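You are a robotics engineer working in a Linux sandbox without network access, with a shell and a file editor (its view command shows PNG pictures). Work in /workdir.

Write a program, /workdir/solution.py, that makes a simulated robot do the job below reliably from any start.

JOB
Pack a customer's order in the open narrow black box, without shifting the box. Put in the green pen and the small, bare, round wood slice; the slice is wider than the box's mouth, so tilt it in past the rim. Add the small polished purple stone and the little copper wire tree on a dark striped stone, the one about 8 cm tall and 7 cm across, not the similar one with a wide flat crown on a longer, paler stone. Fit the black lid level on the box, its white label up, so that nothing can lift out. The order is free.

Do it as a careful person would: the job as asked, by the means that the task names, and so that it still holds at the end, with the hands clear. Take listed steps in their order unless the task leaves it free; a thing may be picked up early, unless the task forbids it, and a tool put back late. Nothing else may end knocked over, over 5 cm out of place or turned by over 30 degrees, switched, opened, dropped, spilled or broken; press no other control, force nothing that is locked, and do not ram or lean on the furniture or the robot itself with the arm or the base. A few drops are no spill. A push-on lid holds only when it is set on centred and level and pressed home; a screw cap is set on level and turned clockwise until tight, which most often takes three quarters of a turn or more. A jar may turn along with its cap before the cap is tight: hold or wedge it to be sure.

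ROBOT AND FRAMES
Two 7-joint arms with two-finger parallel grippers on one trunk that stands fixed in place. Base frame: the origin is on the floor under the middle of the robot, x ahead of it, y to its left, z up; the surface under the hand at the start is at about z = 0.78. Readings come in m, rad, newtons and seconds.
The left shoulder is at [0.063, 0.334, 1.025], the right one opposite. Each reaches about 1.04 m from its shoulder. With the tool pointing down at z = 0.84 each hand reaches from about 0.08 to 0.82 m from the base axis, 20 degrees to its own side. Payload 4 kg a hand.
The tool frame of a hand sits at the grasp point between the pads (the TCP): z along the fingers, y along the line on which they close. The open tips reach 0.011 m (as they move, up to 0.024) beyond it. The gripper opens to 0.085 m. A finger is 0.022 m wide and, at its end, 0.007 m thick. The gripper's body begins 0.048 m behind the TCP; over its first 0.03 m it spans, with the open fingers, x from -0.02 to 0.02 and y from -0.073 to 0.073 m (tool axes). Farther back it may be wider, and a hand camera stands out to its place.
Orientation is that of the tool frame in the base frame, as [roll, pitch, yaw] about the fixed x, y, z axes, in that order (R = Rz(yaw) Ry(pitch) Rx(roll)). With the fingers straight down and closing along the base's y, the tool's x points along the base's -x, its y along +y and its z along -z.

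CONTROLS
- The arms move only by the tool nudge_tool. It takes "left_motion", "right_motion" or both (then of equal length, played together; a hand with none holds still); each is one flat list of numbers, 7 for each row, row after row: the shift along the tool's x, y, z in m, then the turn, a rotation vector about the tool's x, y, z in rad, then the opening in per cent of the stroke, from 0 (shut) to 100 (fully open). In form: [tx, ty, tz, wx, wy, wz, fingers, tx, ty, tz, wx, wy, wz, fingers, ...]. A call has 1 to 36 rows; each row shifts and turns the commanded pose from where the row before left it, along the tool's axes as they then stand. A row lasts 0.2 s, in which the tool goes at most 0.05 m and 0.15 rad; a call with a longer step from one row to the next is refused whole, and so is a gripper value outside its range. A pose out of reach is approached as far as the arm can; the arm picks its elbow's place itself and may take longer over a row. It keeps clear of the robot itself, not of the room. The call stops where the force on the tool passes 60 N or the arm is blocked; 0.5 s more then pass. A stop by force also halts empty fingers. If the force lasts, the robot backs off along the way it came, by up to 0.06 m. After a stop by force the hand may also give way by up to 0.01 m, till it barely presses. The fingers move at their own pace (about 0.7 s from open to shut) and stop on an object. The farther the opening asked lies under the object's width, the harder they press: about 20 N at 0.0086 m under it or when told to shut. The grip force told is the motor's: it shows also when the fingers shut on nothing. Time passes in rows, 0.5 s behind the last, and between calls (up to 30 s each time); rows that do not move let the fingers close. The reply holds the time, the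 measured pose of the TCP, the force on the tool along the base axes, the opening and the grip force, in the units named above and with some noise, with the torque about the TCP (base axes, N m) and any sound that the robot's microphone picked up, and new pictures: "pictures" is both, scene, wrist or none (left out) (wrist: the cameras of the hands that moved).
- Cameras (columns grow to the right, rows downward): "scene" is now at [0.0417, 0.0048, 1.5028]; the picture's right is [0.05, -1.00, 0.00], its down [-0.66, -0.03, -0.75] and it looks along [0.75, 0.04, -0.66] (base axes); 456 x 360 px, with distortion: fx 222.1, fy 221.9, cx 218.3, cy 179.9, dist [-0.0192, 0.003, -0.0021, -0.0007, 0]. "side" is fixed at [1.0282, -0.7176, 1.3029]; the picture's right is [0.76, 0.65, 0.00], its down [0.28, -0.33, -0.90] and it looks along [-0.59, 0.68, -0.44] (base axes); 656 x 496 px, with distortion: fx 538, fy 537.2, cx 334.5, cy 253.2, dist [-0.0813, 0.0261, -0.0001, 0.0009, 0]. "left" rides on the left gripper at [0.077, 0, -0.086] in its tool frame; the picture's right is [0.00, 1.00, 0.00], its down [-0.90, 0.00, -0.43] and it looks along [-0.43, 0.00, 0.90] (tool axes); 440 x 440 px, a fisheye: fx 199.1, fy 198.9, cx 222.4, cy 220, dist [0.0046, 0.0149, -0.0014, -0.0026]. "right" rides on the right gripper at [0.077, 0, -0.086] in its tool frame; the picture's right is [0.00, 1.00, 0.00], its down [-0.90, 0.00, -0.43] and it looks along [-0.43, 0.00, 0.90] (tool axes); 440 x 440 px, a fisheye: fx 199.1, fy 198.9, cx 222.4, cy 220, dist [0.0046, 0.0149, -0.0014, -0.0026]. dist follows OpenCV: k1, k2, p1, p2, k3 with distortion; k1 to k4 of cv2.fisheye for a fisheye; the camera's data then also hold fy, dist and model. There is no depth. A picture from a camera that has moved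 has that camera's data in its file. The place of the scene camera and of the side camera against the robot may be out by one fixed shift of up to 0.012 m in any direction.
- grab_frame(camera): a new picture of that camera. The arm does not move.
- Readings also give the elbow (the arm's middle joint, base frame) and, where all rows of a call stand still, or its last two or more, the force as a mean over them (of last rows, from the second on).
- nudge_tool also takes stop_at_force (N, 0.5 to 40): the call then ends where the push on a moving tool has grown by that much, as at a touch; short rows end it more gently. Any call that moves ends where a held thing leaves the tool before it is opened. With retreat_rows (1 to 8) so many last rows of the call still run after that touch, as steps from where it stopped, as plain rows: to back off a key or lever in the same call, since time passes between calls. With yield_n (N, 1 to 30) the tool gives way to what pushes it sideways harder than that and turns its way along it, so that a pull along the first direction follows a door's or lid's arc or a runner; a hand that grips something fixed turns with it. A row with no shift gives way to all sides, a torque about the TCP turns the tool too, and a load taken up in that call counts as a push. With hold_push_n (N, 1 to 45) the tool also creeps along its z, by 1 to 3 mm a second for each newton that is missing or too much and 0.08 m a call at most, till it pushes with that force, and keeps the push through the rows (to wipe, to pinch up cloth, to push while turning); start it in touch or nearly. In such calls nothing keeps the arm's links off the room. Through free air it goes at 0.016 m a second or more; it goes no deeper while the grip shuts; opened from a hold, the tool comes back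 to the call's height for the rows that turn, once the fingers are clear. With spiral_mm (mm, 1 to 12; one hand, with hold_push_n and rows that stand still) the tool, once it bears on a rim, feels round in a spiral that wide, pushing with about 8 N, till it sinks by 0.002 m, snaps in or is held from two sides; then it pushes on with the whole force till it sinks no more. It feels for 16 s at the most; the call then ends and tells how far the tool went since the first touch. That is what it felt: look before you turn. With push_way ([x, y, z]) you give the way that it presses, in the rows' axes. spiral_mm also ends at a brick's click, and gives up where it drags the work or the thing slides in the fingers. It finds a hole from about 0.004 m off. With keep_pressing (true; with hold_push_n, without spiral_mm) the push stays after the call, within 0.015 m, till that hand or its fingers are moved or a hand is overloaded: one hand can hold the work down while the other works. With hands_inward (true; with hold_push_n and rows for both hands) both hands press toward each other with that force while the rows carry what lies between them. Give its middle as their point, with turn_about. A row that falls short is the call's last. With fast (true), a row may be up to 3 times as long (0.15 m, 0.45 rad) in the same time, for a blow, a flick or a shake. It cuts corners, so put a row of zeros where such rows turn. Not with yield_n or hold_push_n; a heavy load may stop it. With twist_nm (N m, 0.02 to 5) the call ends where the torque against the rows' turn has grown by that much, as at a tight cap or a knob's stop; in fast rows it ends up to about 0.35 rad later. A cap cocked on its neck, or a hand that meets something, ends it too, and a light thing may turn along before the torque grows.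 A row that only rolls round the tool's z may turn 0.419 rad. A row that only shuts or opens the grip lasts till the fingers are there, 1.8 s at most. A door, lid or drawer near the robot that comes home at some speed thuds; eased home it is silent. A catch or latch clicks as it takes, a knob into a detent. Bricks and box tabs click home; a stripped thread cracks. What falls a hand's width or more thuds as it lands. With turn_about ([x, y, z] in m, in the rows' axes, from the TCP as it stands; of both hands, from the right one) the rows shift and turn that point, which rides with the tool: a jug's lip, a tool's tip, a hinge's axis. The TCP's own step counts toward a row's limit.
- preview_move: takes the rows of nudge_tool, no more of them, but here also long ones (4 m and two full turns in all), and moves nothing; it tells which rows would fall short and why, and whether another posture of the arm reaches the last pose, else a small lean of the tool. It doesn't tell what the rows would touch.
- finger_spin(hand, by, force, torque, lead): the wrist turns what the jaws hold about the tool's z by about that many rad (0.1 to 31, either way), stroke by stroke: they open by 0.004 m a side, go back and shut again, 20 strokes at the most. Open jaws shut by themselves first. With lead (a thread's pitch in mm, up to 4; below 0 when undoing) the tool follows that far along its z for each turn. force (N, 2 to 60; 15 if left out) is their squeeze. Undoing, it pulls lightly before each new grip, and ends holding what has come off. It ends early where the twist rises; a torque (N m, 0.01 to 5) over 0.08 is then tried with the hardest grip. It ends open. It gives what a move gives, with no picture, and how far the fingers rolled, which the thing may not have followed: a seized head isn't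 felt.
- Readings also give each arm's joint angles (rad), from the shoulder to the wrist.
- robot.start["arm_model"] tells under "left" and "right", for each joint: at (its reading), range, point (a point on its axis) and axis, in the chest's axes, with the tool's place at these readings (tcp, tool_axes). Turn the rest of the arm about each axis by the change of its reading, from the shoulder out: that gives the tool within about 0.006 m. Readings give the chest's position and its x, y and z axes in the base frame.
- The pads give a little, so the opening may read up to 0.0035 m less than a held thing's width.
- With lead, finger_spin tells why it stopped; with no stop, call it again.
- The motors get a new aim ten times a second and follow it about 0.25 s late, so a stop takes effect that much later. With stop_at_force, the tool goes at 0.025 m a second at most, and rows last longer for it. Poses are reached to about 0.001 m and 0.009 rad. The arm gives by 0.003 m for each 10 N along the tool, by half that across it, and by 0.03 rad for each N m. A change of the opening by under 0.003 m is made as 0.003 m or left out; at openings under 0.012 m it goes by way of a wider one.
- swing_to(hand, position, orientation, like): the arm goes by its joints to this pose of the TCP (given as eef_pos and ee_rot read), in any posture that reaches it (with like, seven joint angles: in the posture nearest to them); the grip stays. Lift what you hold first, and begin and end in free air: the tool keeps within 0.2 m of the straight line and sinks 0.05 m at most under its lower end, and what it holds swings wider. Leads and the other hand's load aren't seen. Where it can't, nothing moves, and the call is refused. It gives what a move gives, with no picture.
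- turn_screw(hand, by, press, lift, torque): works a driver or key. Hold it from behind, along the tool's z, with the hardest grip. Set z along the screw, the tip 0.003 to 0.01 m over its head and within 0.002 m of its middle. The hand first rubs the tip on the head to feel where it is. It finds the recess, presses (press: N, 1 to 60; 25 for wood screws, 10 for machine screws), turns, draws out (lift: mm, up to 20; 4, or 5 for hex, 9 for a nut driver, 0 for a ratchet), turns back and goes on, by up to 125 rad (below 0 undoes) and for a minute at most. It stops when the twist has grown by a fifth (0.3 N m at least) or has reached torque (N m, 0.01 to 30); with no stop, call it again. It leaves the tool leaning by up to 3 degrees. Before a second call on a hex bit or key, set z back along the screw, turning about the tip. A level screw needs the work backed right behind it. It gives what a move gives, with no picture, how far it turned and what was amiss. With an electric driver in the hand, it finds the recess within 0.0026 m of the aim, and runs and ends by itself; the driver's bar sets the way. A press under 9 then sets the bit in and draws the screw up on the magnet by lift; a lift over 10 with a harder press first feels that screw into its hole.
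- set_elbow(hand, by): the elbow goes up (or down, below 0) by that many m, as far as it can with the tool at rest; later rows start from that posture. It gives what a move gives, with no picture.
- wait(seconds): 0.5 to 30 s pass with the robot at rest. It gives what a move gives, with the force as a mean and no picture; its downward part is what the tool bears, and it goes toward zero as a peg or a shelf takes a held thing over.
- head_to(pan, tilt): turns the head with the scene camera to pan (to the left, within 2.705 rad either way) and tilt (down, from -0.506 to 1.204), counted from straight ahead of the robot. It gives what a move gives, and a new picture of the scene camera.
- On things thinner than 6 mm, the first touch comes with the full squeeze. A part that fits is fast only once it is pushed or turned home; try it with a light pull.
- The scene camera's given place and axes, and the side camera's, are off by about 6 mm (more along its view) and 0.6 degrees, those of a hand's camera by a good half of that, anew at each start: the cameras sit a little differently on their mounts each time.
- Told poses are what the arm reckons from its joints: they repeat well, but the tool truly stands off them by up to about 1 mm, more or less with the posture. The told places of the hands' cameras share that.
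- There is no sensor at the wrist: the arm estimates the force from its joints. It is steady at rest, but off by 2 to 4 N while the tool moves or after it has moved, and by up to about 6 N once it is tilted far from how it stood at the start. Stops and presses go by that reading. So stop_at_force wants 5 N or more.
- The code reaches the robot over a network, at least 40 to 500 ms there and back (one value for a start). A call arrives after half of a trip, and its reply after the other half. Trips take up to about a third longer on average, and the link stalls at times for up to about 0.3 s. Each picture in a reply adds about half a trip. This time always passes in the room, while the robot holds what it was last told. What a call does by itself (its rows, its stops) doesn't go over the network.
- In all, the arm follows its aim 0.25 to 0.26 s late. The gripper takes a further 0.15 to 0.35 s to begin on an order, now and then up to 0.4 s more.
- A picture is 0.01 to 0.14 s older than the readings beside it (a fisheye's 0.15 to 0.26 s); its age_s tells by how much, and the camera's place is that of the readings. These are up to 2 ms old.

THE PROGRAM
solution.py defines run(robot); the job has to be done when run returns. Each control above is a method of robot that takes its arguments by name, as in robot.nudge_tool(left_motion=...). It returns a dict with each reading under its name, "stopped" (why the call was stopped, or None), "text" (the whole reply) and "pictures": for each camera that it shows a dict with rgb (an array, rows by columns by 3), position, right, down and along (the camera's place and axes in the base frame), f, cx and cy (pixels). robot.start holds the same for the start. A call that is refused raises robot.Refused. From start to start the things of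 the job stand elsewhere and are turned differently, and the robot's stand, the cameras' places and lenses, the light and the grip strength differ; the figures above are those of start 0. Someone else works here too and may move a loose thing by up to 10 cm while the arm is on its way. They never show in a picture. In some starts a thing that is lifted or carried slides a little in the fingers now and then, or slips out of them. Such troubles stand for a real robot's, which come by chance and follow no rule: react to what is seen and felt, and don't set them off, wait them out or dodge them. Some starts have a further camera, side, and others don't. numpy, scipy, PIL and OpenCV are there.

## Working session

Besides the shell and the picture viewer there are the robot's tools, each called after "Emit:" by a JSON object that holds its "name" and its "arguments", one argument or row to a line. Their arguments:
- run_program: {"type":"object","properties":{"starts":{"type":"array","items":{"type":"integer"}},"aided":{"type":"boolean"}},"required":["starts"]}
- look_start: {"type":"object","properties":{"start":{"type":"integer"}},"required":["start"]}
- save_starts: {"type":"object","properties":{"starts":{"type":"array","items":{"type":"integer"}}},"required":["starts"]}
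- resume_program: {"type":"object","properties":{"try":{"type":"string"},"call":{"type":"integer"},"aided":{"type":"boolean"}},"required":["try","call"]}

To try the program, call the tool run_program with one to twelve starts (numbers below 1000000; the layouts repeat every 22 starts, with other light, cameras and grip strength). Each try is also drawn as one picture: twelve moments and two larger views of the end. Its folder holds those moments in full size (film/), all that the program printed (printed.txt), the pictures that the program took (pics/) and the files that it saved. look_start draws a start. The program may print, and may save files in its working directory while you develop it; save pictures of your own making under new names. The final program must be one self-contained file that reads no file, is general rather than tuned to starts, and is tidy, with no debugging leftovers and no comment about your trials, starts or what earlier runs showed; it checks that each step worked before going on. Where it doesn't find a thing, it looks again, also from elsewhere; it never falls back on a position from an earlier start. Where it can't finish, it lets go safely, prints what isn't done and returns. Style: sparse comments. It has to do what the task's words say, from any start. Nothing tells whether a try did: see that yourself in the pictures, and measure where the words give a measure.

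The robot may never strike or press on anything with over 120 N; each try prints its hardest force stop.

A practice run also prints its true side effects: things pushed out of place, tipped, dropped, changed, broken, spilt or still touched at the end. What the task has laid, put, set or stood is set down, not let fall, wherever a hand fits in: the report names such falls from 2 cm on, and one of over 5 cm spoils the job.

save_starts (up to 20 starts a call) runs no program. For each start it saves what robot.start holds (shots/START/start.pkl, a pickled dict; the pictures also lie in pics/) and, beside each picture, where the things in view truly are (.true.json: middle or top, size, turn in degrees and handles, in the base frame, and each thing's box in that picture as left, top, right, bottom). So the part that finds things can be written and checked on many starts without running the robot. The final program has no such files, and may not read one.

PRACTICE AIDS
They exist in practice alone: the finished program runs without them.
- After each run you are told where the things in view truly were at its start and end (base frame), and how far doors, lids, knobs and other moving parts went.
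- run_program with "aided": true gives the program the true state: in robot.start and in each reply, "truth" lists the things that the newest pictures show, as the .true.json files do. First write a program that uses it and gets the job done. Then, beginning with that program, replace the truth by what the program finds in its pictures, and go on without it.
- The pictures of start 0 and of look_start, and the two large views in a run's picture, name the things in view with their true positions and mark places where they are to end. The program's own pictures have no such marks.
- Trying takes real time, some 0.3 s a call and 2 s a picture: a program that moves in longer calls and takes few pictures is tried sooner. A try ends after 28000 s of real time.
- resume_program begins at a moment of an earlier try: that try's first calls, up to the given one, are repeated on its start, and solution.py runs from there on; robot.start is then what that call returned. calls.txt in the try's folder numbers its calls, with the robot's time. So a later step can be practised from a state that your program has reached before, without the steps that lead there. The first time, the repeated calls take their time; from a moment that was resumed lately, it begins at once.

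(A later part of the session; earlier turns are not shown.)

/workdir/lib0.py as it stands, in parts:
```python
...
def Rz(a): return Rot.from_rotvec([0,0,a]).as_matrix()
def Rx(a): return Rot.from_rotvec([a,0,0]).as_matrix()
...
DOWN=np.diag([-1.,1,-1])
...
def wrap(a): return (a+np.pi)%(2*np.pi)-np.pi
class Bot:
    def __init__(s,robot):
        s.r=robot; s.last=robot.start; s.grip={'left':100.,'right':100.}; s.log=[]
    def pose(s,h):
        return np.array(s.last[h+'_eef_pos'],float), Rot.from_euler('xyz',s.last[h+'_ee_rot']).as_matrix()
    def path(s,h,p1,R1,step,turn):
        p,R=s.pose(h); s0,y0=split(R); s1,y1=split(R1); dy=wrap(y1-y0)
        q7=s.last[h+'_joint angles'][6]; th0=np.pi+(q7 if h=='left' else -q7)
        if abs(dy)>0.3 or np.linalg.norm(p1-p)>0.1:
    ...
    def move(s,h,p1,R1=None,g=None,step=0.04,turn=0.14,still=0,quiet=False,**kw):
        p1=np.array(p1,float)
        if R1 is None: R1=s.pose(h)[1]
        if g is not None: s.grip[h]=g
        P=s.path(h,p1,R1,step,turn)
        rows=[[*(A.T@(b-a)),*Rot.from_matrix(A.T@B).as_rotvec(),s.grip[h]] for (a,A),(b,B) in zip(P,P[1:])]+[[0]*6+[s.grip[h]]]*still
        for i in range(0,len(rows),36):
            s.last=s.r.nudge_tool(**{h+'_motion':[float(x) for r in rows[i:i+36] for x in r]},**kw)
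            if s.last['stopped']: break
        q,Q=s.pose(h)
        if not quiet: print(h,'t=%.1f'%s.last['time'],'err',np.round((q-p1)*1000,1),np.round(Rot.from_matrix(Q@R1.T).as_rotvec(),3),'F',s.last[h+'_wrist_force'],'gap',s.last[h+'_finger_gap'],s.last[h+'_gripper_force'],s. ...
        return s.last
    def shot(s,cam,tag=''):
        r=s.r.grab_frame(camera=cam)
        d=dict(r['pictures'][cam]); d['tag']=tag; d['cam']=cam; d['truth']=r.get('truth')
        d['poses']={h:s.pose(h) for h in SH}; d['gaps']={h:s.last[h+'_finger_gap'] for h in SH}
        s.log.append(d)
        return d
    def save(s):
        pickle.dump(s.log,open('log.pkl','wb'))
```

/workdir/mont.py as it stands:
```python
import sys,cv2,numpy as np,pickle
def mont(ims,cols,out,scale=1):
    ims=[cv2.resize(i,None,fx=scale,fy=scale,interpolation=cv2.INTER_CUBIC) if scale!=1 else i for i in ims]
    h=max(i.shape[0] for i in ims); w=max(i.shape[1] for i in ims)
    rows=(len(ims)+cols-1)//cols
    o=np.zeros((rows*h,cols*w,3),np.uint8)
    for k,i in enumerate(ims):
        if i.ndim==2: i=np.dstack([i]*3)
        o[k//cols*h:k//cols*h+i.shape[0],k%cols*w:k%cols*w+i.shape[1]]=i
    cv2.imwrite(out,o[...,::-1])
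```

Emit:
{"name": "run_program", "arguments": {
  "starts": [15,9,13],
  "aided": true
}}

```text
start 15: the program ran to its end; ended at 101 s after 45 calls; force stops 0; side effects: none; picture: runs/004_start15/film.png
truly, at the start (base frame, m): pen middle [0.5, -0.012, 0.785], turned -167.0 degrees; black packing box middle [0.438, 0.138, 0.828], turned -169.0 degrees; small wood slice middle [0.579, -0.341, 0.787], turned -123.0 degrees; little copper tree middle [0.571, 0.213, 0.82], turned -163.0 degrees; tumbled amethyst middle [0.364, -0.263, 0.787], turned -105.0 degrees; black packing box lid middle [0.421, 0.415, 0.794], turned 73.0 degrees
truly, at the end (base frame, m): pen middle [0.5, -0.012, 0.785], turned -167.0 degrees; black packing box middle [0.438, 0.138, 0.828], turned -169.0 degrees; small wood slice middle [0.579, -0.341, 0.787], turned -123.0 degrees; little copper tree middle [0.571, 0.213, 0.82], turned -163.0 degrees; tumbled amethyst middle [0.364, -0.263, 0.787], turned -105.0 degrees; black packing box lid middle [0.421, 0.415, 0.794], turned 73.0 degrees; flat copper tree middle [0.708, 0.189, 0.821], turned -90.0 degrees; trailing bead plant middle [0.703, 0.303, 0.837], turned -90.0 degrees; mixed chip tree middle [0.81, 0.283, 0.843], turned -90.0 degrees; small bead plant middle [0.692, 0.014, 0.815], turned -90.0 degrees; lime bead wisteria middle [0.812, 0.156, 0.85], turned -90.0 degrees; bronze bead tree middle [0.798, 0.063, 0.82], turned -90.0 degrees; lacy copper tree middle [0.751, 0.411, 0.846], turned -90.0 degrees; olive pebble tree middle [0.839, 0.384, 0.85], turned -90.0 degrees; black chip tree middle [0.776, -0.037, 0.838], turned -90.0 degrees; garnet chip tree middle [0.712, -0.091, 0.821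], turned -90.0 degrees
  0.1  1.1 -0.1  1.3  3. ]
left t=17.4 err [-0.9  0.4 -0.2] [-0.002 -0.003  0.005] F [1.1, -1.1, 0.3] gap 0.0851 0.0 None [ 0.3  0.6  0.4  1.5 -0.3  1.1  1.8]
left t=20.9 err [ 0.7 -0.8  0.8] [-0.002 -0.001  0.001] F [2.7, 0.1, 0.0] gap 0.0851 0.1 None [ 0.8  0.6  0.8  1.7 -0.5  1.1  0.3]
left t=24.6 err [-0.3  0.5 -1. ] [0.008 0.004 0.001] F [2.5, 0.7, -1.3] gap 0.0851 0.1 None [ 0.9  0.9  1.1  1.4 -0.8  1.4 -1.1]
left t=34.3 err [ 0.1  0.3 -0.4] [-0.007  0.002 -0.003] F [1.2, -0.2, -0.3] gap 0.0851 0.1 None [-0.   0.5 -0.3  1.8  0.3  0.4  3. ]
left t=44.7 err [-0.2 -0.2 -0. ] [ 0.002 -0.003  0.002] F [2.9, 0.0, -0.7] gap 0.0851 0.0 None [ 0.3  0.6  0.5  1.6 -0.9  1.2 -1.2]
left t=47.5 err [ 0.4 -0.   0.1] [ 0.004  0.003 -0.002] F [2.1, 0.2, -0.1] gap 0.0851 0.0 None [ 0.3  0.8  0.4  1.3 -0.7  1.5 -0.8]
left t=50.3 err [-0.2 -0.5 -0.1] [-0.002 -0.003  0.004] F [1.8, -1.9, -0.2] gap 0.0851 0.1 None [ 0.3  0.8  0.3  1.1 -0.4  1.7 -0.4]
left t=53.1 err [0.2 0.2 0.3] [-0.001  0.    -0.008] F [1.1, 0.7, -0.5] gap 0.0851 0.2 None [ 0.3  0.9  0.2  1.  -0.2  1.8  0. ]
left t=55.9 err [-0.3 -0.3 -0.5] [-0.002 -0.003  0.003] F [1.7, -0.9, 1.0] gap 0.0851 0.1 None [0.4 0.9 0.2 1.  0.1 1.7 0.5]
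left t=58.7 err [-0.3 -0.1  0.5] [0.003 0.    0.001] F [2.0, -1.1, 1.6] gap 0.0851 0.0 None [0.4 0.8 0.1 1.2 0.3 1.4 0.9]
left t=61.5 err [-0.2  0.6 -0. ] [ 0.003  0.007 -0.   ] F [1.1, 0.1, 1.1] gap 0.0851 0.1 None [0.4 0.6 0.  1.5 0.5 1.1 1.3]
left t=64.3 err [ 0.1  0.2 -0.5] [-0.001 -0.004  0.003] F [0.7, -0.2, 1.8] gap 0.0851 0.0 None [ 0.3  0.5 -0.1  1.7  0.7  0.8  1.6]
left t=67.1 err [-0.  -0.3 -0. ] [-0.001 -0.003 -0.002] F [0.8, 1.1, -0.4] gap 0.0851 0.0 None [ 0.   0.5 -0.4  1.8  0.7  0.5  2.3]
left t=70.7 err [-0.1  0.1  1.1] [-0.004  0.006  0.001] F [0.9, -1.4, 0.6] gap 0.0851 0.1 None [ 1.1  0.5  0.9  2.3  0.2 -0.4  2.5]
left t=73.7 err [ 0.1 -0.5 -0.3] [ 0.005 -0.    -0.001] F [3.4, 0.9, 0.6] gap 0.0851 0.0 None [ 1.5  0.9  1.3  2.  -0.2  0.3  2.1]
left t=76.7 err [ 0.5  0.5 -1. ] [-0.    -0.004 -0.   ] F [2.2, 1.0, 0.9] gap 0.0851 0.0 None [ 1.3  1.2  1.3  1.5 -0.3  1.1  1.7]
left t=84.9 err [0.  1.1 1.4] [-0.002  0.002  0.001] F [1.8, 0.1, -0.4] gap 0.0851 0.1 None [ 0.   1.   0.4  1.  -0.9  1.9 -0.7]
left t=87.9 err [-0.4 -0.8 -0.3] [ 0.004 -0.002 -0.005] F [2.4, -0.5, -1.3] gap 0.0851 0.1 None [ 0.1  0.8  0.5  1.6 -1.2  1.5 -0.7]
left t=100.5 err [0.5 0.6 0.4] [-0.006  0.006  0.004] F [0.0, -0.4, -1.7] gap 0.0851 0.0 None [ 0.3  0.4  0.1  2.4  0.3 -0.5  2.9]

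start 9: the program ran to its end; ended at 101 s after 38 calls; force stops 0; side effects: none; picture: runs/004_start9/film.png
truly, at the start (base frame, m): pen middle [0.5, -0.108, 0.785], turned 49.0 degrees; black packing box middle [0.425, 0.083, 0.828], turned 22.0 degrees; small wood slice middle [0.588, -0.238, 0.787], turned 170.0 degrees; little copper tree middle [0.602, 0.028, 0.82], turned 119.0 degrees; tumbled amethyst middle [0.481, -0.334, 0.787], turned -42.0 degrees; black packing box lid middle [0.559, 0.438, 0.794], turned -104.0 degrees
truly, at the end (base frame, m): pen middle [0.5, -0.108, 0.785], turned 49.0 degrees; black packing box middle [0.425, 0.083, 0.828], turned 22.0 degrees; small wood slice middle [0.588, -0.238, 0.787], turned 170.0 degrees; little copper tree middle [0.602, 0.028, 0.82], turned 119.0 degrees; tumbled amethyst middle [0.481, -0.334, 0.787], turned -42.0 degrees; black packing box lid middle [0.559, 0.438, 0.794], turned -104.0 degrees; small bead plant middle [0.742, -0.036, 0.815], turned -90.0 degrees; flat copper tree middle [0.758, 0.139, 0.821], turned -90.0 degrees; garnet chip tree middle [0.762, -0.141, 0.821], turned -90.0 degrees; black chip tree middle [0.826, -0.087, 0.838], turned -90.0 degrees; bronze bead tree middle [0.848, 0.013, 0.82], turned -90.0 degrees; lime bead wisteria middle [0.862, 0.106, 0.85], turned -90.0 degrees; trailing bead plant middle [0.753, 0.253, 0.837], turned -90.0 degrees; amber chip tree middle [0.794, -0.219, 0.862], turned -90.0 degrees; mixed chip tree middle [0.86, 0.233, 0.843], turned -90.0 degrees; gold wire tree middle [0.913, -0.038, 0.87], turned -90.0 degrees
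left t=14.0 err [ 0.3  0.2 -0.9] [0.001 0.005 0.   ] F [0.4, -0.1, -1.3] gap 0.0852 0.0 None [ 0.4  1.1 -0.4  0.4  0.4  1.6  2.6]
left t=18.1 err [0.3 0.1 1.6] [-0.002 -0.005  0.002] F [1.1, -0.6, 0.4] gap 0.0852 0.1 None [ 0.3  0.8 -0.1  1.1  0.1  1.3  1.2]
left t=22.2 err [-0.5  0.3 -0.9] [-0.001 -0.005 -0.003] F [1.5, -3.2, -1.6] gap 0.0852 0.0 None [ 0.7  0.7  0.2  1.3 -0.2  1.2 -0.3]
left t=26.4 err [-0.4  0.1  0.6] [ 0.005  0.001 -0.   ] F [3.5, -1.2, 0.3] gap 0.0852 0.0 None [ 0.8  1.   0.5  0.8 -0.4  1.5 -1.8]
left t=36.8 err [ 0.5  0.1 -0.2] [-0.003  0.003  0.002] F [-0.7, -0.6, -0.2] gap 0.0852 0.2 None [ 0.3  0.7 -0.4  1.5  0.7  0.7  2.4]
left t=48.0 err [-0.6  0.3 -0.6] [-0.002 -0.003 -0.001] F [1.8, -2.4, 1.0] gap 0.0852 0.1 None [ 0.6  0.8  0.4  1.3 -0.8  1.1 -1.6]
left t=51.3 err [ 0.5 -0.5 -0.1] [0.001 0.001 0.002] F [2.2, -2.8, 0.9] gap 0.0852 0.1 None [ 0.4  0.9  0.3  1.  -0.7  1.5 -1.2]
left t=54.7 err [-0.5  0.9  0.8] [ 0.004 -0.    -0.003] F [3.8, -2.4, -0.6] gap 0.0852 0.0 None [ 0.4  1.1  0.2  0.6 -0.5  1.8 -0.8]
left t=61.3 err [ 0.1 -0.8 -0.5] [-0.003  0.003 -0.002] F [1.6, -1.6, -1.4] gap 0.0852 0.1 None [0.7 0.9 0.1 0.9 0.4 1.5 1.2]
left t=64.6 err [-0.1 -0.   1.1] [ 0.002 -0.006  0.003] F [1.3, -1.2, -1.5] gap 0.0852 0.0 None [0.7 0.8 0.  1.2 0.5 1.1 1.6]
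left t=67.9 err [ 0.2 -0.1 -0.6] [ 0.     0.002 -0.   ] F [0.3, -0.8, -1.8] gap 0.0852 0.1 None [ 0.5  0.7 -0.2  1.4  0.6  0.7  2.1]
left t=70.9 err [-0.1 -0.3  0.6] [ 0.002  0.006 -0.004] F [0.1, -2.3, -0.5] gap 0.0852 0.1 None [1.4 0.7 0.9 1.9 1.  0.1 1.3]
left t=74.5 err [-0.2  0.2 -0.5] [-0.005  0.001  0.003] F [1.5, -0.8, -4.0] gap 0.0852 0.1 None [1.2 0.9 0.5 1.4 0.6 0.9 1.3]
left t=85.2 err [0.5 0.2 1. ] [ 0.    -0.003 -0.002] F [2.7, -1.5, 0.6] gap 0.0852 0.1 None [ 0.2  1.1  0.3  0.8 -1.   1.7 -1. ]
left t=88.7 err [-0.7  0.3 -0.2] [ 0.001  0.004 -0.003] F [1.4, -2.5, 2.1] gap 0.0852 0.0 None [ 0.4  0.8  0.4  1.5 -1.3  1.2 -1. ]
left t=100.3 err [ 1.6 -0.4 -1.9] [-0.37   0.169  0.278] F [-0.7, -2.7, 0.0] gap 0.0852 0.2 None [ 1.   2.   2.6  2.  -2.4  2.1  3.1]

start 13: the program ran to its end; ended at 91 s after 41 calls; force stops 0; side effects: none; picture: runs/004_start13/film.png
truly, at the start (base frame, m): pen middle [0.427, -0.39, 0.785], turned -83.0 degrees; black packing box middle [0.586, -0.017, 0.828], turned 79.0 degrees; small wood slice middle [0.442, -0.237, 0.787], turned -23.0 degrees; little copper tree middle [0.617, 0.182, 0.82], turned 29.0 degrees; tumbled amethyst middle [0.62, -0.319, 0.787], turned 75.0 degrees; black packing box lid middle [0.416, 0.251, 0.794], turned 176.0 degrees; jade carving middle [0.77, -0.408, 0.854], turned -90.0 degrees; bead lavender pot middle [0.757, -0.327, 0.833], turned -90.0 degrees; amber chip tree middle [0.794, -0.269, 0.862], turned -90.0 degrees; garnet chip tree middle [0.762, -0.191, 0.821], turned -90.0 degrees; white pitted pebble middle [0.768, -0.409, 0.822], turned -90.0 degrees
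truly, at the end (base frame, m): pen middle [0.427, -0.39, 0.785], turned -83.0 degrees; black packing box middle [0.586, -0.017, 0.828], turned 79.0 degrees; small wood slice middle [0.442, -0.237, 0.787], turned -23.0 degrees; little copper tree middle [0.617, 0.182, 0.82], turned 29.0 degrees; tumbled amethyst middle [0.62, -0.319, 0.787], turned 75.0 degrees; black packing box lid middle [0.416, 0.251, 0.794], turned 176.0 degrees; trailing bead plant middle [0.753, 0.203, 0.837], turned -90.0 degrees; flat copper tree middle [0.758, 0.089, 0.821], turned -90.0 degrees; lacy copper tree middle [0.801, 0.311, 0.846], turned -90.0 degrees; mixed chip tree middle [0.86, 0.183, 0.843], turned -90.0 degrees; lime bead wisteria middle [0.862, 0.056, 0.85], turned -90.0 degrees; olive pebble tree middle [0.889, 0.284, 0.85], turned -90.0 degrees; small bead plant middle [0.742, -0.086, 0.815], turned -90.0 degrees; bronze bead tree middle [0.848, -0.037, 0.82], turned -90.0 degrees; bare wire tree middle [0.959, 0.14, 0.881], turned -90.0 degrees; black chip tree middle [0.826, -0.137, 0.838], turned -90.0 degrees
left t=13.3 err [-0.2  0.  -0.8] [ 0.001  0.007 -0.002] F [-0.6, 1.2, 0.1] gap 0.0851 0.0 None [ 0.2  0.9  0.   0.8 -0.   1.4  2.9]
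left t=16.6 err [-0.4 -0.5  0.4] [-0.001 -0.007  0.003] F [0.8, 0.0, -1.2] gap 0.0851 0.1 None [ 0.3  0.7  0.4  1.3 -0.3  1.2  1.7]
left t=19.9 err [ 0.3  0.1 -0.4] [-0.001  0.002 -0.001] F [-0.1, 0.1, -0.8] gap 0.0851 0.1 None [ 0.7  0.7  0.8  1.5 -0.5  1.2  0.3]
left t=23.2 err [0.6 0.3 0.3] [0.005 0.001 0.002] F [-0.1, 1.2, -0.6] gap 0.0851 0.1 None [ 0.8  0.9  1.1  1.2 -0.8  1.5 -1.3]
left t=32.7 err [-0.6 -0.1 -0.7] [-0.003  0.002  0.004] F [-1.9, -0.2, -0.6] gap 0.0851 0.2 None [ 0.1  0.6 -0.3  1.7  0.3  0.5  2.9]
left t=42.7 err [ 0.7 -0.7  0.7] [ 0.001 -0.005  0.   ] F [-2.0, 3.5, -0.2] gap 0.0851 0.0 None [ 0.4  0.7  0.6  1.4 -0.9  1.2 -1.2]
left t=45.2 err [-0.2  1.2 -0.3] [-0.002  0.001  0.002] F [-0.2, 1.3, -0.1] gap 0.0851 0.0 None [ 0.3  0.9  0.4  1.1 -0.7  1.6 -0.9]
left t=47.7 err [ 0.3 -0.5 -0.1] [-0.004  0.004 -0.004] F [-1.5, 1.0, -2.0] gap 0.0851 0.1 None [ 0.3  1.   0.4  0.8 -0.5  1.8 -0.5]
left t=52.6 err [ 0.2 -0.   1.2] [ 0.    -0.005  0.   ] F [0.5, 0.8, -1.1] gap 0.0851 0.0 None [0.5 0.9 0.3 1.  0.2 1.5 1. ]
left t=55.1 err [ 0.1 -0.1  0.2] [ 0.003  0.003 -0.   ] F [-0.6, 0.6, -1.6] gap 0.0851 0.0 None [0.5 0.8 0.2 1.2 0.4 1.2 1.4]
left t=57.8 err [0.2 0.5 0.1] [-0.001 -0.007 -0.004] F [-0.6, 0.0, -1.3] gap 0.0851 0.0 None [0.4 0.6 0.1 1.5 0.5 0.8 1.8]
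left t=60.3 err [-0.4  0.1 -0.4] [0.001 0.004 0.004] F [-1.8, 1.0, -0.1] gap 0.0851 0.0 None [ 0.2  0.6 -0.2  1.6  0.5  0.6  2.4]
left t=62.9 err [ 0.1 -0.8 -0. ] [-0.002 -0.001 -0.001] F [-2.0, -1.2, 0.7] gap 0.0851 0.0 None [ 1.2  0.7  1.1  2.2  0.7 -0.4  1.9]
left t=65.8 err [ 0.3  0.3 -0.5] [0.001 0.006 0.001] F [-1.2, -0.8, -1.4] gap 0.0851 0.0 None [1.3 0.8 0.9 1.8 0.4 0.5 1.6]
left t=68.5 err [-0.3  0.3  0.2] [0.004 0.001 0.   ] F [-2.0, -1.2, -1.9] gap 0.0851 0.1 None [1.1 1.  0.9 1.2 0.1 1.2 1.4]
left t=76.4 err [0.2 0.3 0.2] [-0.006 -0.003 -0.005] F [-2.9, 1.6, -0.8] gap 0.0851 0.0 None [ 0.   1.1  0.4  0.7 -1.   2.  -0.8]
left t=79.3 err [-0.1 -0.3  0.7] [0.002 0.001 0.005] F [-1.9, 0.2, -0.4] gap 0.0851 0.1 None [ 0.1  0.8  0.5  1.5 -1.2  1.5 -0.8]
left t=90.6 err [-0.  -0.1  0.2] [ 0.002 -0.006  0.003] F [-1.6, 1.2, -1.0] gap 0.0851 0.1 None [ 0.3  0.5  0.   2.2  0.1 -0.4  3.1]
```

```bash
cd /workdir; cat > vis0.py <<'E'
import numpy as np, cv2, pickle
from scipy.spatial.transform import Rotation as Rot
from scipy.optimize import least_squares
from mont import mont
class View:
    def __init__(s,d,cal=np.zeros(6)):
        s.d=d; s.rgb=d['rgb']; s.A0=np.array([d['right'],d['down'],d['along']],float).T
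        u,_,vt=np.linalg.svd(s.A0); s.A0=u@vt
        s.p0=np.array(d['position'],float); s.set(cal)
    def set(s,cal):
        s.p=s.p0+s.A0@cal[:3]; s.A=s.A0@Rot.from_rotvec(cal[3:6]).as_matrix(); return s
    def proj(s,X):
        c=(np.asarray(X)-s.p)@s.A; d=s.d; k=d['dist']
        if d['model']=='fisheye':
            r=np.hypot(c[...,0],c[...,1])+1e-12; t=np.arctan2(r,c[...,2]); t2=t*t
            g=t*(1+t2*(k[0]+t2*(k[1]+t2*(k[2]+t2*k[3]))))/r
            x,y=c[...,0]*g,c[...,1]*g
        else:
            z=np.maximum(c[...,2],1e-3); a,b=c[...,0]/z,c[...,1]/z; r2=a*a+b*b; g=1+r2*(k[0]+r2*(k[1]+r2*k[4]))
            x=a*g+2*k[2]*a*b+k[3]*(r2+2*a*a); y=b*g+k[2]*(r2+2*b*b)+2*k[3]*a*b
        return np.stack([d['f']*x+d['cx'],d['fy']*y+d['cy']],-1)
    def ray(s,uv):
        d=s.d; k=d['dist']; uv=np.asarray(uv,float)
        x=(uv[...,0]-d['cx'])/d['f']; y=(uv[...,1]-d['cy'])/d['fy']; r=np.hypot(x,y)+1e-12; t=r.copy()
        for _ in range(8):
            t2=t*t; t=r/(1+t2*(k[0]+t2*(k[1]+t2*(k[2]+t2*k[3]))))
        return np.stack([np.sin(t)*x/r,np.sin(t)*y/r,np.cos(t)],-1)@s.A.T
    def hit(s,uv,z):
        r=s.ray(uv); return s.p+r*((z-s.p[2])/r[...,2])[...,None]
    def sample(s,X,img=None,interp=cv2.INTER_LINEAR):
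        uv=s.proj(X).astype(np.float32)
        return cv2.remap(s.rgb if img is None else img,uv[...,0],uv[...,1],interp)
def grid(c,half,res,z,yaw=0):
    g=np.arange(-half,half,res)+res/2; a,b=np.meshgrid(-g,-g,indexing='ij')
    return np.stack([c[0]+a*np.cos(yaw)-b*np.sin(yaw),c[1]+a*np.sin(yaw)+b*np.cos(yaw),np.full_like(a,z)],-1)
def calib(L,c,half=0.2):
    V=[View(d) for d in L]; G=grid(c,half,0.0008,0.78); sift=cv2.SIFT_create(contrastThreshold=0.005); F=[]
    for v in V:
        uv=v.proj(G); im=cv2.cvtColor(v.sample(G),cv2.COLOR_RGB2GRAY)
        m=((np.hypot(uv[...,0]-220,uv[...,1]-220)<205)&(uv[...,1]<245)).astype(np.uint8)
        kp,de=sift.detectAndCompute(im,m); P=np.array([k.pt for k in kp])
        X=np.stack([G[0,0,0]-P[:,1]*0.0008,G[0,0,1]-P[:,0]*0.0008,np.full(len(P),0.78)],-1)
        F.append((X,v.proj(X),de))
    M=[]
    for i in range(len(V)):
        for j in range(i):
            ms=cv2.BFMatcher().knnMatch(F[i][2],F[j][2],k=2)
            ms=[(m.queryIdx,m.trainIdx) for m,n in ms if m.distance<0.7*n.distance and np.linalg.norm(F[i][0][m.queryIdx]-F[j][0][m.trainIdx])<0.02]
            if len(ms)>8: ms=np.array(ms); M.append((i,j,F[i][1][ms[:,0]],F[j][1][ms[:,1]]))
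    def res(x):
        for v in V: v.set(x)
        return np.concatenate([(V[i].hit(a,0.78)-V[j].hit(b,0.78))[:,:2].ravel()*1000 for i,j,a,b in M])
    r=least_squares(res,np.zeros(6),loss='cauchy',f_scale=0.6,x_scale=0.001)
    print('cal',np.round(r.x*1000,2),len(r.fun),np.median(abs(r.fun)).round(2))
    res(r.x)
    return V,r.x
E
cat > t2.py <<'E'
from vis0 import *
out={}
for s,c,yaw in ((15,(0.571,0.213),-163),(9,(0.602,0.028),119),(13,(0.617,0.182),29)):
    L=pickle.load(open(f'runs/004_start{s}/log.pkl','rb'))
    V,cal=calib(L,c); out[s]=(L,cal,c,yaw)
pickle.dump(out,open('treeviews.pkl','wb'))
ims=[]
for s,(L,cal,c,yaw) in out.items():
    for d in L[:2]:
        v=View(d,cal)
        for z in (0.795,0.848):
            ims.append(v.sample(grid(c,0.05,0.00035,z,np.radians(yaw)),interp=cv2.INTER_CUBIC))
mont(ims,4,'v/a.png')
E
python3 t2.py
```

```text
cal [-0.53  0.85 -0.18  2.07 -1.69 -1.55] 15936 0.42
cal [-0.91 -3.25 -1.96 -2.03 -2.5  -1.49] 15660 0.35
cal [ 1.67 -1.27 -7.   -2.43 -5.88 -1.19] 7764 0.68
```

View /workdir/v/a.png

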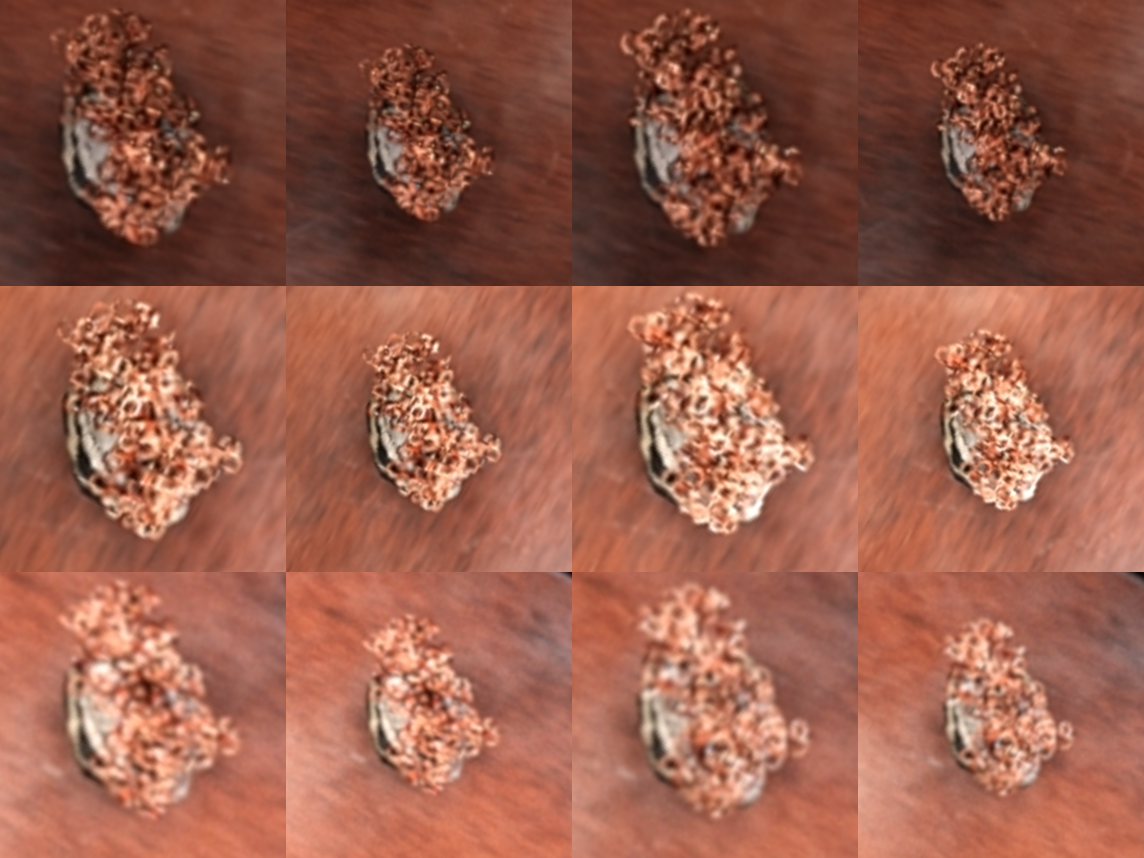

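```bash
cd /workdir; cat > t3.py <<'E'
from vis0 import *
D=pickle.load(open('treeviews.pkl','rb'))
ims=[]
for s,(L,cal,c,yaw) in D.items():
    for d in L:
        v=View(d,cal); C=np.array([*c,0.82]); a=C-v.p; dist=np.linalg.norm(a); a/=dist
        el=np.degrees(np.arcsin(-a[2]))
        if el>55: continue
        r=np.cross(a,[0,0,1]); r/=np.linalg.norm(r); dn=np.cross(a,r)
        g=np.arange(-0.055,0.055,0.00038)
        X=C+g[None,:,None]*r+g[:,None,None]*dn
        im=v.sample(X,interp=cv2.INTER_CUBIC).copy()
        az=(np.degrees(np.arctan2(-a[1],-a[0]))-yaw)%360
        cv2.putText(im,'%d az%d el%d'%(s,az,el),(3,14),0,0.5,(255,255,0))
        ims.append((az,im))
ims.sort(key=lambda x:x[0])
mont([i for _,i in ims],5,'v/a.png')
E
python3 t3.py
```

```text
(no output)
```

View /workdir/v/a.png

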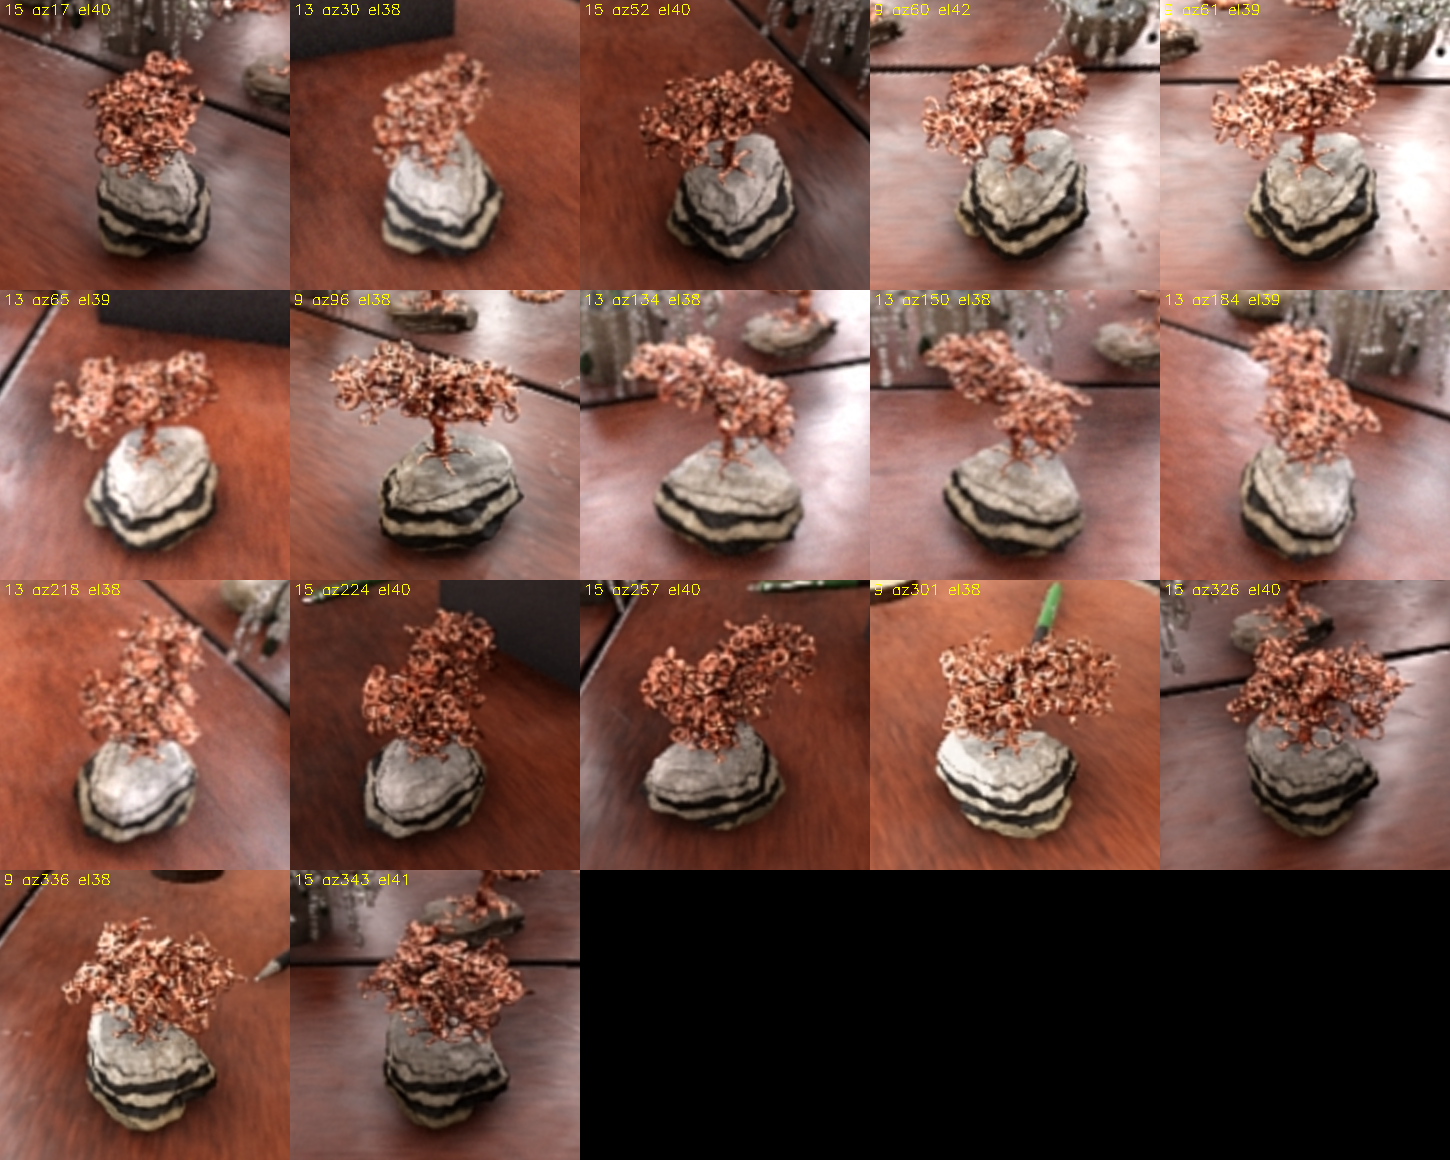

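```bash
cd /workdir; cat > t4.py <<'E'
from vis0 import *
from scipy import ndimage as ni
D=pickle.load(open('treeviews.pkl','rb'))
def feats(rgb):
    f=rgb.astype(np.float32)+8
    lg=np.log(f); lum=np.log(f.sum(2))
    red=cv2.GaussianBlur(lg[...,0]-lg[...,1],(0,0),0.7)
    hp=cv2.GaussianBlur(lum,(0,0),0.7)-cv2.GaussianBlur(lum,(0,0),1.8)
    tex=cv2.GaussianBlur(abs(hp),(0,0),1.8)
    return red,tex
g=np.arange(-0.046,0.0461,0.001); gz=np.arange(0.0005,0.086,0.001)
P=np.stack(np.meshgrid(g,g,gz,indexing='ij'),-1)
S=[];C=[];ims=[]
for s,(L,cal,c,yaw) in D.items():
    R=Rot.from_rotvec([0,0,np.radians(yaw)]).as_matrix()
    X=(P@R.T+[*c,0.78]).reshape(len(g),-1,3)
    for k,d in enumerate(L):
        if s==9 and k==len(L)-1: continue
        v=View(d,cal); red,tex=feats(v.rgb)
        cr=v.proj(np.array([*c,0.845])).astype(int); t0=np.median(tex[cr[1]-12:cr[1]+12,cr[0]-12:cr[0]+12])
        crown=np.clip((tex/t0-0.35)/0.3,0,1)*np.clip((red-0.12)/0.08,0,1)
        stone=np.clip((0.24-red)/0.08,0,1)
        if k in(0,7): ims.append((np.dstack([crown,stone,0*stone])*255).astype(np.uint8)[20:240,110:330])
        C.append(v.sample(X,crown).reshape(P.shape[:3]).astype(np.float16)); S.append(v.sample(X,np.maximum(stone,crown)).reshape(P.shape[:3]).astype(np.float16))
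C=np.mean(C,0,dtype=np.float32); S=np.mean(S,0,dtype=np.float32)
np.savez('hull.npz',C=C,S=S)
def show(a,t):
    im=(np.clip((a-0.6)/0.4,0,1)*255).astype(np.uint8)[::-1,::-1]; im=cv2.resize(im,(220,220),interpolation=cv2.INTER_NEAREST); im=np.dstack([im]*3).copy()
    cv2.putText(im,t,(3,14),0,0.5,(255,255,0)); cv2.drawMarker(im,(110,110),(255,0,0)); return im
for z in (2,7,12,17,22,27): ims.append(show(S[:,:,z],'S%d'%z))
for z in (32,38,44,50,54,58,62,66,70,74,78,82): ims.append(show((C if z>40 else S)[:,:,z],'C%d'%z))
mont(ims,6,'v/a.png')
E
python3 t4.py
```

```text
(no output)
```

View /workdir/v/a.png

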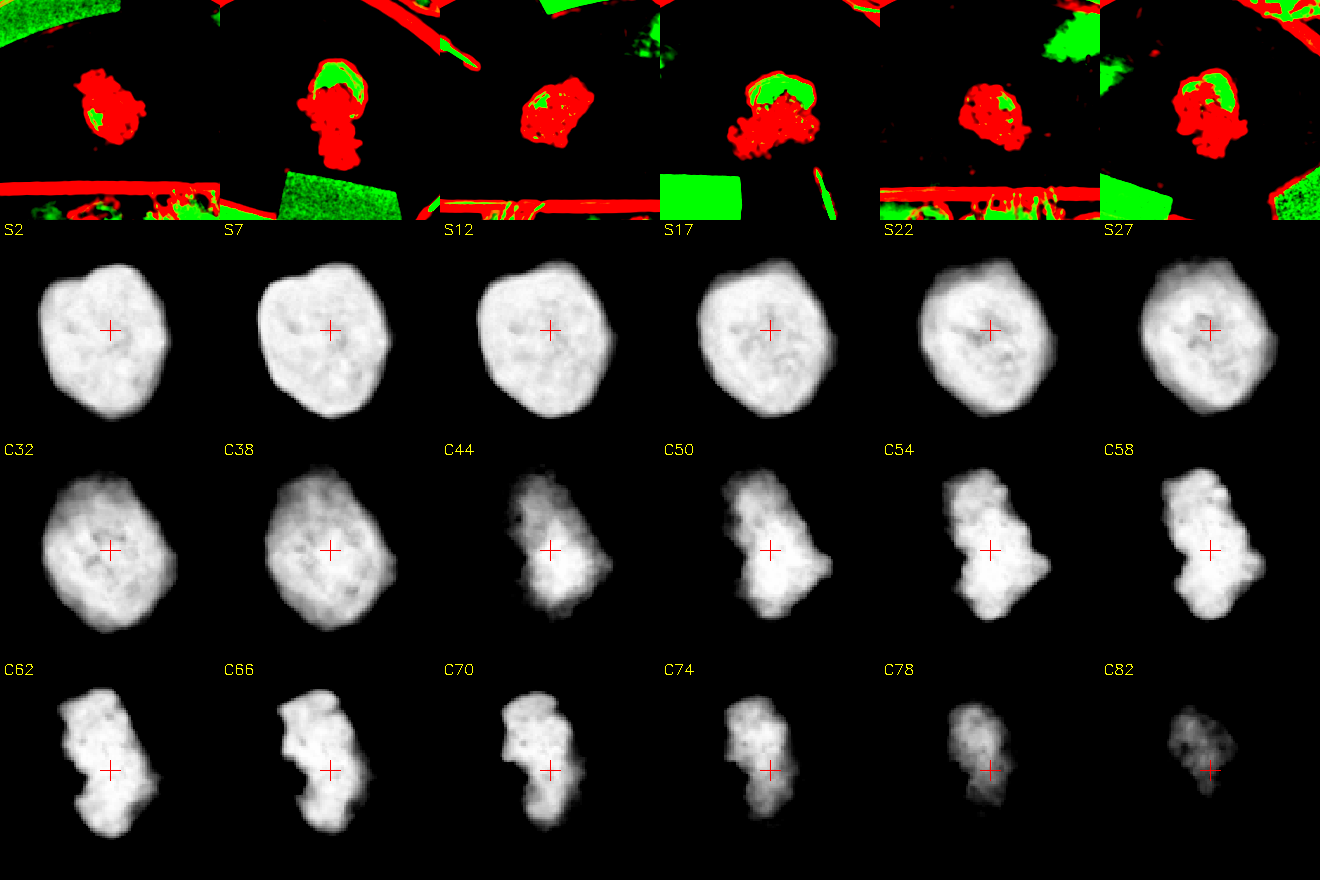

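```bash
cd /workdir; sed -i "s/if not quiet: print(h,/print(h,/; s/np.round(s.last\[h+'_joint angles'\],1))/np.round(s.last[h+'_joint angles'],1),file=LOG,flush=True)/; s/^class Bot:/LOG=open('log.txt','w')\nclass Bot:/" lib0.py
cat > prog.py <<'E'
def run(robot):
    b=Bot(robot)
    T={t['name']:t for t in robot.start['truth']}
    c=np.array(T['black packing box']['centre']); yaw=np.radians(T['black packing box']['yaw'])
    # left gripper posed for the right camera
    b.move('right',[0.4,-0.3,1.1],DOWN)
    b.move('left',[0.42,0.05,1.0],Rz(-np.pi/2)@DOWN)
    R=np.array([[0,0,-1],[-1,0,0],[0,1,0]],float).T
    R=np.column_stack([[0,0,1],[1,0,0],[0,1,0]])
    R=Rx(-0.1)@R
    b.move('left',[0.42,0.05,1.0],Rz(np.pi/2)@Rz(np.pi)@DOWN)
    b.move('right',[0.42,-0.09,0.96],R)
    for g in (100,75,35,12):
        b.move('left',[0.42,0.05,1.0],g=g,still=5); b.shot('right')
    b.move('left',[0.42,0.05,1.0],DOWN,g=75,still=5); b.shot('right')
    b.move('right',[0.4,-0.3,1.1],DOWN)
    h='left'
    for g in (0,12,20,30,35,40,45,50):
        R=Rz(yaw-np.pi/2)@DOWN
        b.move(h,[c[0],c[1],0.91],R,g=g,still=4)
        r=b.move(h,[c[0],c[1],0.82],R,stop_at_force=5,step=0.005)
        print('across',g,r['left_finger_gap'],r['left_eef_pos'],r['stopped'],r['left_wrist_force'])
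        if g==35: b.shot('side'); b.shot(h)
        b.move(h,[c[0],c[1],0.91],R)
    for g in (0,80):
        R=Rz(yaw)@DOWN
        b.move(h,[c[0],c[1],0.91],R,g=g,still=4)
        b.move(h,[c[0],c[1],0.84],R)
        r=b.move(h,[c[0],c[1],0.78],R,stop_at_force=5,step=0.005)
        print('along',g,r['left_finger_gap'],r['left_eef_pos'],r['stopped'],r['left_wrist_force'])
        b.shot('side'); b.shot(h)
        b.move(h,[c[0],c[1],0.91],R)
    b.save()
E
cat lib0.py prog.py > solution.py
```

```text
(no output)
```

Emit:
{"name": "run_program", "arguments": {
  "starts": [2],
  "aided": true
}}

```text
start 2: the program ran to its end; ended at 108 s after 56 calls; force stops 0; side effects: none; picture: runs/005_start2/film.png
truly, at the start (base frame, m): pen middle [0.434, -0.027, 0.785], turned 31.0 degrees; black packing box middle [0.55, 0.05, 0.828], turned 0.0 degrees; small wood slice middle [0.639, -0.023, 0.787], turned -75.0 degrees; little copper tree middle [0.666, 0.094, 0.82], turned -141.0 degrees; tumbled amethyst middle [0.454, -0.404, 0.787], turned -37.0 degrees; black packing box lid middle [0.458, 0.254, 0.794], turned 9.0 degrees; trailing bead plant middle [0.753, 0.253, 0.837], turned -90.0 degrees
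truly, at the end (base frame, m): pen middle [0.434, -0.027, 0.785], turned 31.0 degrees; black packing box middle [0.551, 0.049, 0.828], turned 0.0 degrees; small wood slice middle [0.639, -0.023, 0.787], turned -75.0 degrees; little copper tree middle [0.666, 0.094, 0.82], turned -141.0 degrees; tumbled amethyst middle [0.454, -0.404, 0.787], turned -37.0 degrees; black packing box lid middle [0.458, 0.254, 0.794], turned 9.0 degrees; small bead plant middle [0.742, -0.036, 0.815], turned -90.0 degrees; flat copper tree middle [0.758, 0.139, 0.821], turned -90.0 degrees; garnet chip tree middle [0.762, -0.141, 0.821], turned -90.0 degrees; trailing bead plant middle [0.753, 0.253, 0.837], turned -90.0 degrees; bronze bead tree middle [0.848, 0.013, 0.82], turned -90.0 degrees; black chip tree middle [0.826, -0.087, 0.838], turned -90.0 degrees; lime bead wisteria middle [0.862, 0.106, 0.85], turned -90.0 degrees; mixed chip tree middle [0.86, 0.233, 0.843], turned -90.0 degrees; amber chip tree middle [0.794, -0.219, 0.862], turned -90.0 degrees; gold wire tree middle [0.913, -0.038, 0.87], turned -90.0 degrees
across 0 0.0 [0.5499, 0.0499, 0.8537] stopped in row 13 (left hand): the force on the tool changed by as much as was asked; the commanded pose now lies on the row's line, as far along as the tool got [2.6, -0.3, 2.3]
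across 12 0.01 [0.5503, 0.049, 0.8578] stopped in row 13 (left hand): the force on the tool changed by as much as was asked; the commanded pose now lies on the row's line, as far along as the tool got [1.9, -0.1, -0.1]
across 20 0.0168 [0.5505, 0.0492, 0.8596] stopped in row 12 (left hand): the force on the tool changed by as much as was asked; the commanded pose now lies on the row's line, as far along as the tool got [1.1, -0.8, -0.2]
across 30 0.026 [0.5508, 0.0496, 0.8624] stopped in row 12 (left hand): the force on the tool changed by as much as was asked; the commanded pose now lies on the row's line, as far along as the tool got [1.5, -0.1, 0.2]
across 35 0.03 [0.5505, 0.0498, 0.8623] stopped in row 11 (left hand): the force on the tool changed by as much as was asked; the commanded pose now lies on the row's line, as far along as the tool got [2.2, -0.9, -0.3]
across 40 0.0335 [0.5498, 0.0492, 0.8792] stopped in row 8 (left hand): the force on the tool changed by as much as was asked; the commanded pose now lies on the row's line, as far along as the tool got [1.7, 0.0, -0.4]
across 45 0.038 [0.5503, 0.0494, 0.894] stopped in row 6 (left hand): the force on the tool changed by as much as was asked; the commanded pose now lies on the row's line, as far along as the tool got [-0.6, -0.1, 4.4]
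across 50 0.0428 [0.5507, 0.0493, 0.8934] stopped in row 6 (left hand): the force on the tool changed by as much as was asked; the commanded pose now lies on the row's line, as far along as the tool got [3.0, 0.3, 0.9]
along 0 0.0 [0.5499, 0.0499, 0.8084] stopped in row 8 (left hand): the force on the tool changed by as much as was asked; the commanded pose now lies on the row's line, as far along as the tool got [1.9, -0.6, 1.2]
along 80 0.0688 [0.5495, 0.0506, 0.8012] stopped in row 10 (left hand): the force on the tool changed by as much as was asked; the commanded pose now lies on the row's line, as far along as the tool got [2.4, -0.6, 1.6]
```

```bash
cd /workdir; cat > t5.py <<'E'
from vis0 import *
L=pickle.load(open('runs/005_start2/log.pkl','rb'))
ims=[]
for k,d in enumerate(L[:5]):
    v=View(d); p,R=d['poses']['left']
    a=np.arange(-0.09,0.09,0.0004); z=np.arange(-0.15,0.04,0.0004)
    ax=R[:,1] if k<4 else R[:,0]
    X=p+a[None,:,None]*ax+z[:,None,None]*R[:,2]
    im=(255*(v.sample(X,interp=cv2.INTER_CUBIC)/255)**0.6).astype(np.uint8).copy()
    for t in range(-80,81,20): cv2.line(im,(int((t+90)/0.4),0),(int((t+90)/0.4),500),(0,255,0) if t else (255,0,0),1)
    for t in range(-140,41,20): cv2.line(im,(0,int((t+150)/0.4)),(500,int((t+150)/0.4)),(0,255,0) if t else (255,0,0),1)
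    ims.append(im)
ims.append(cv2.resize(L[5]['rgb'][130:380,150:400],(450,450),interpolation=cv2.INTER_CUBIC))
mont(ims,3,'v/a.png')
E
python3 t5.py
```

```text
(no output)
```

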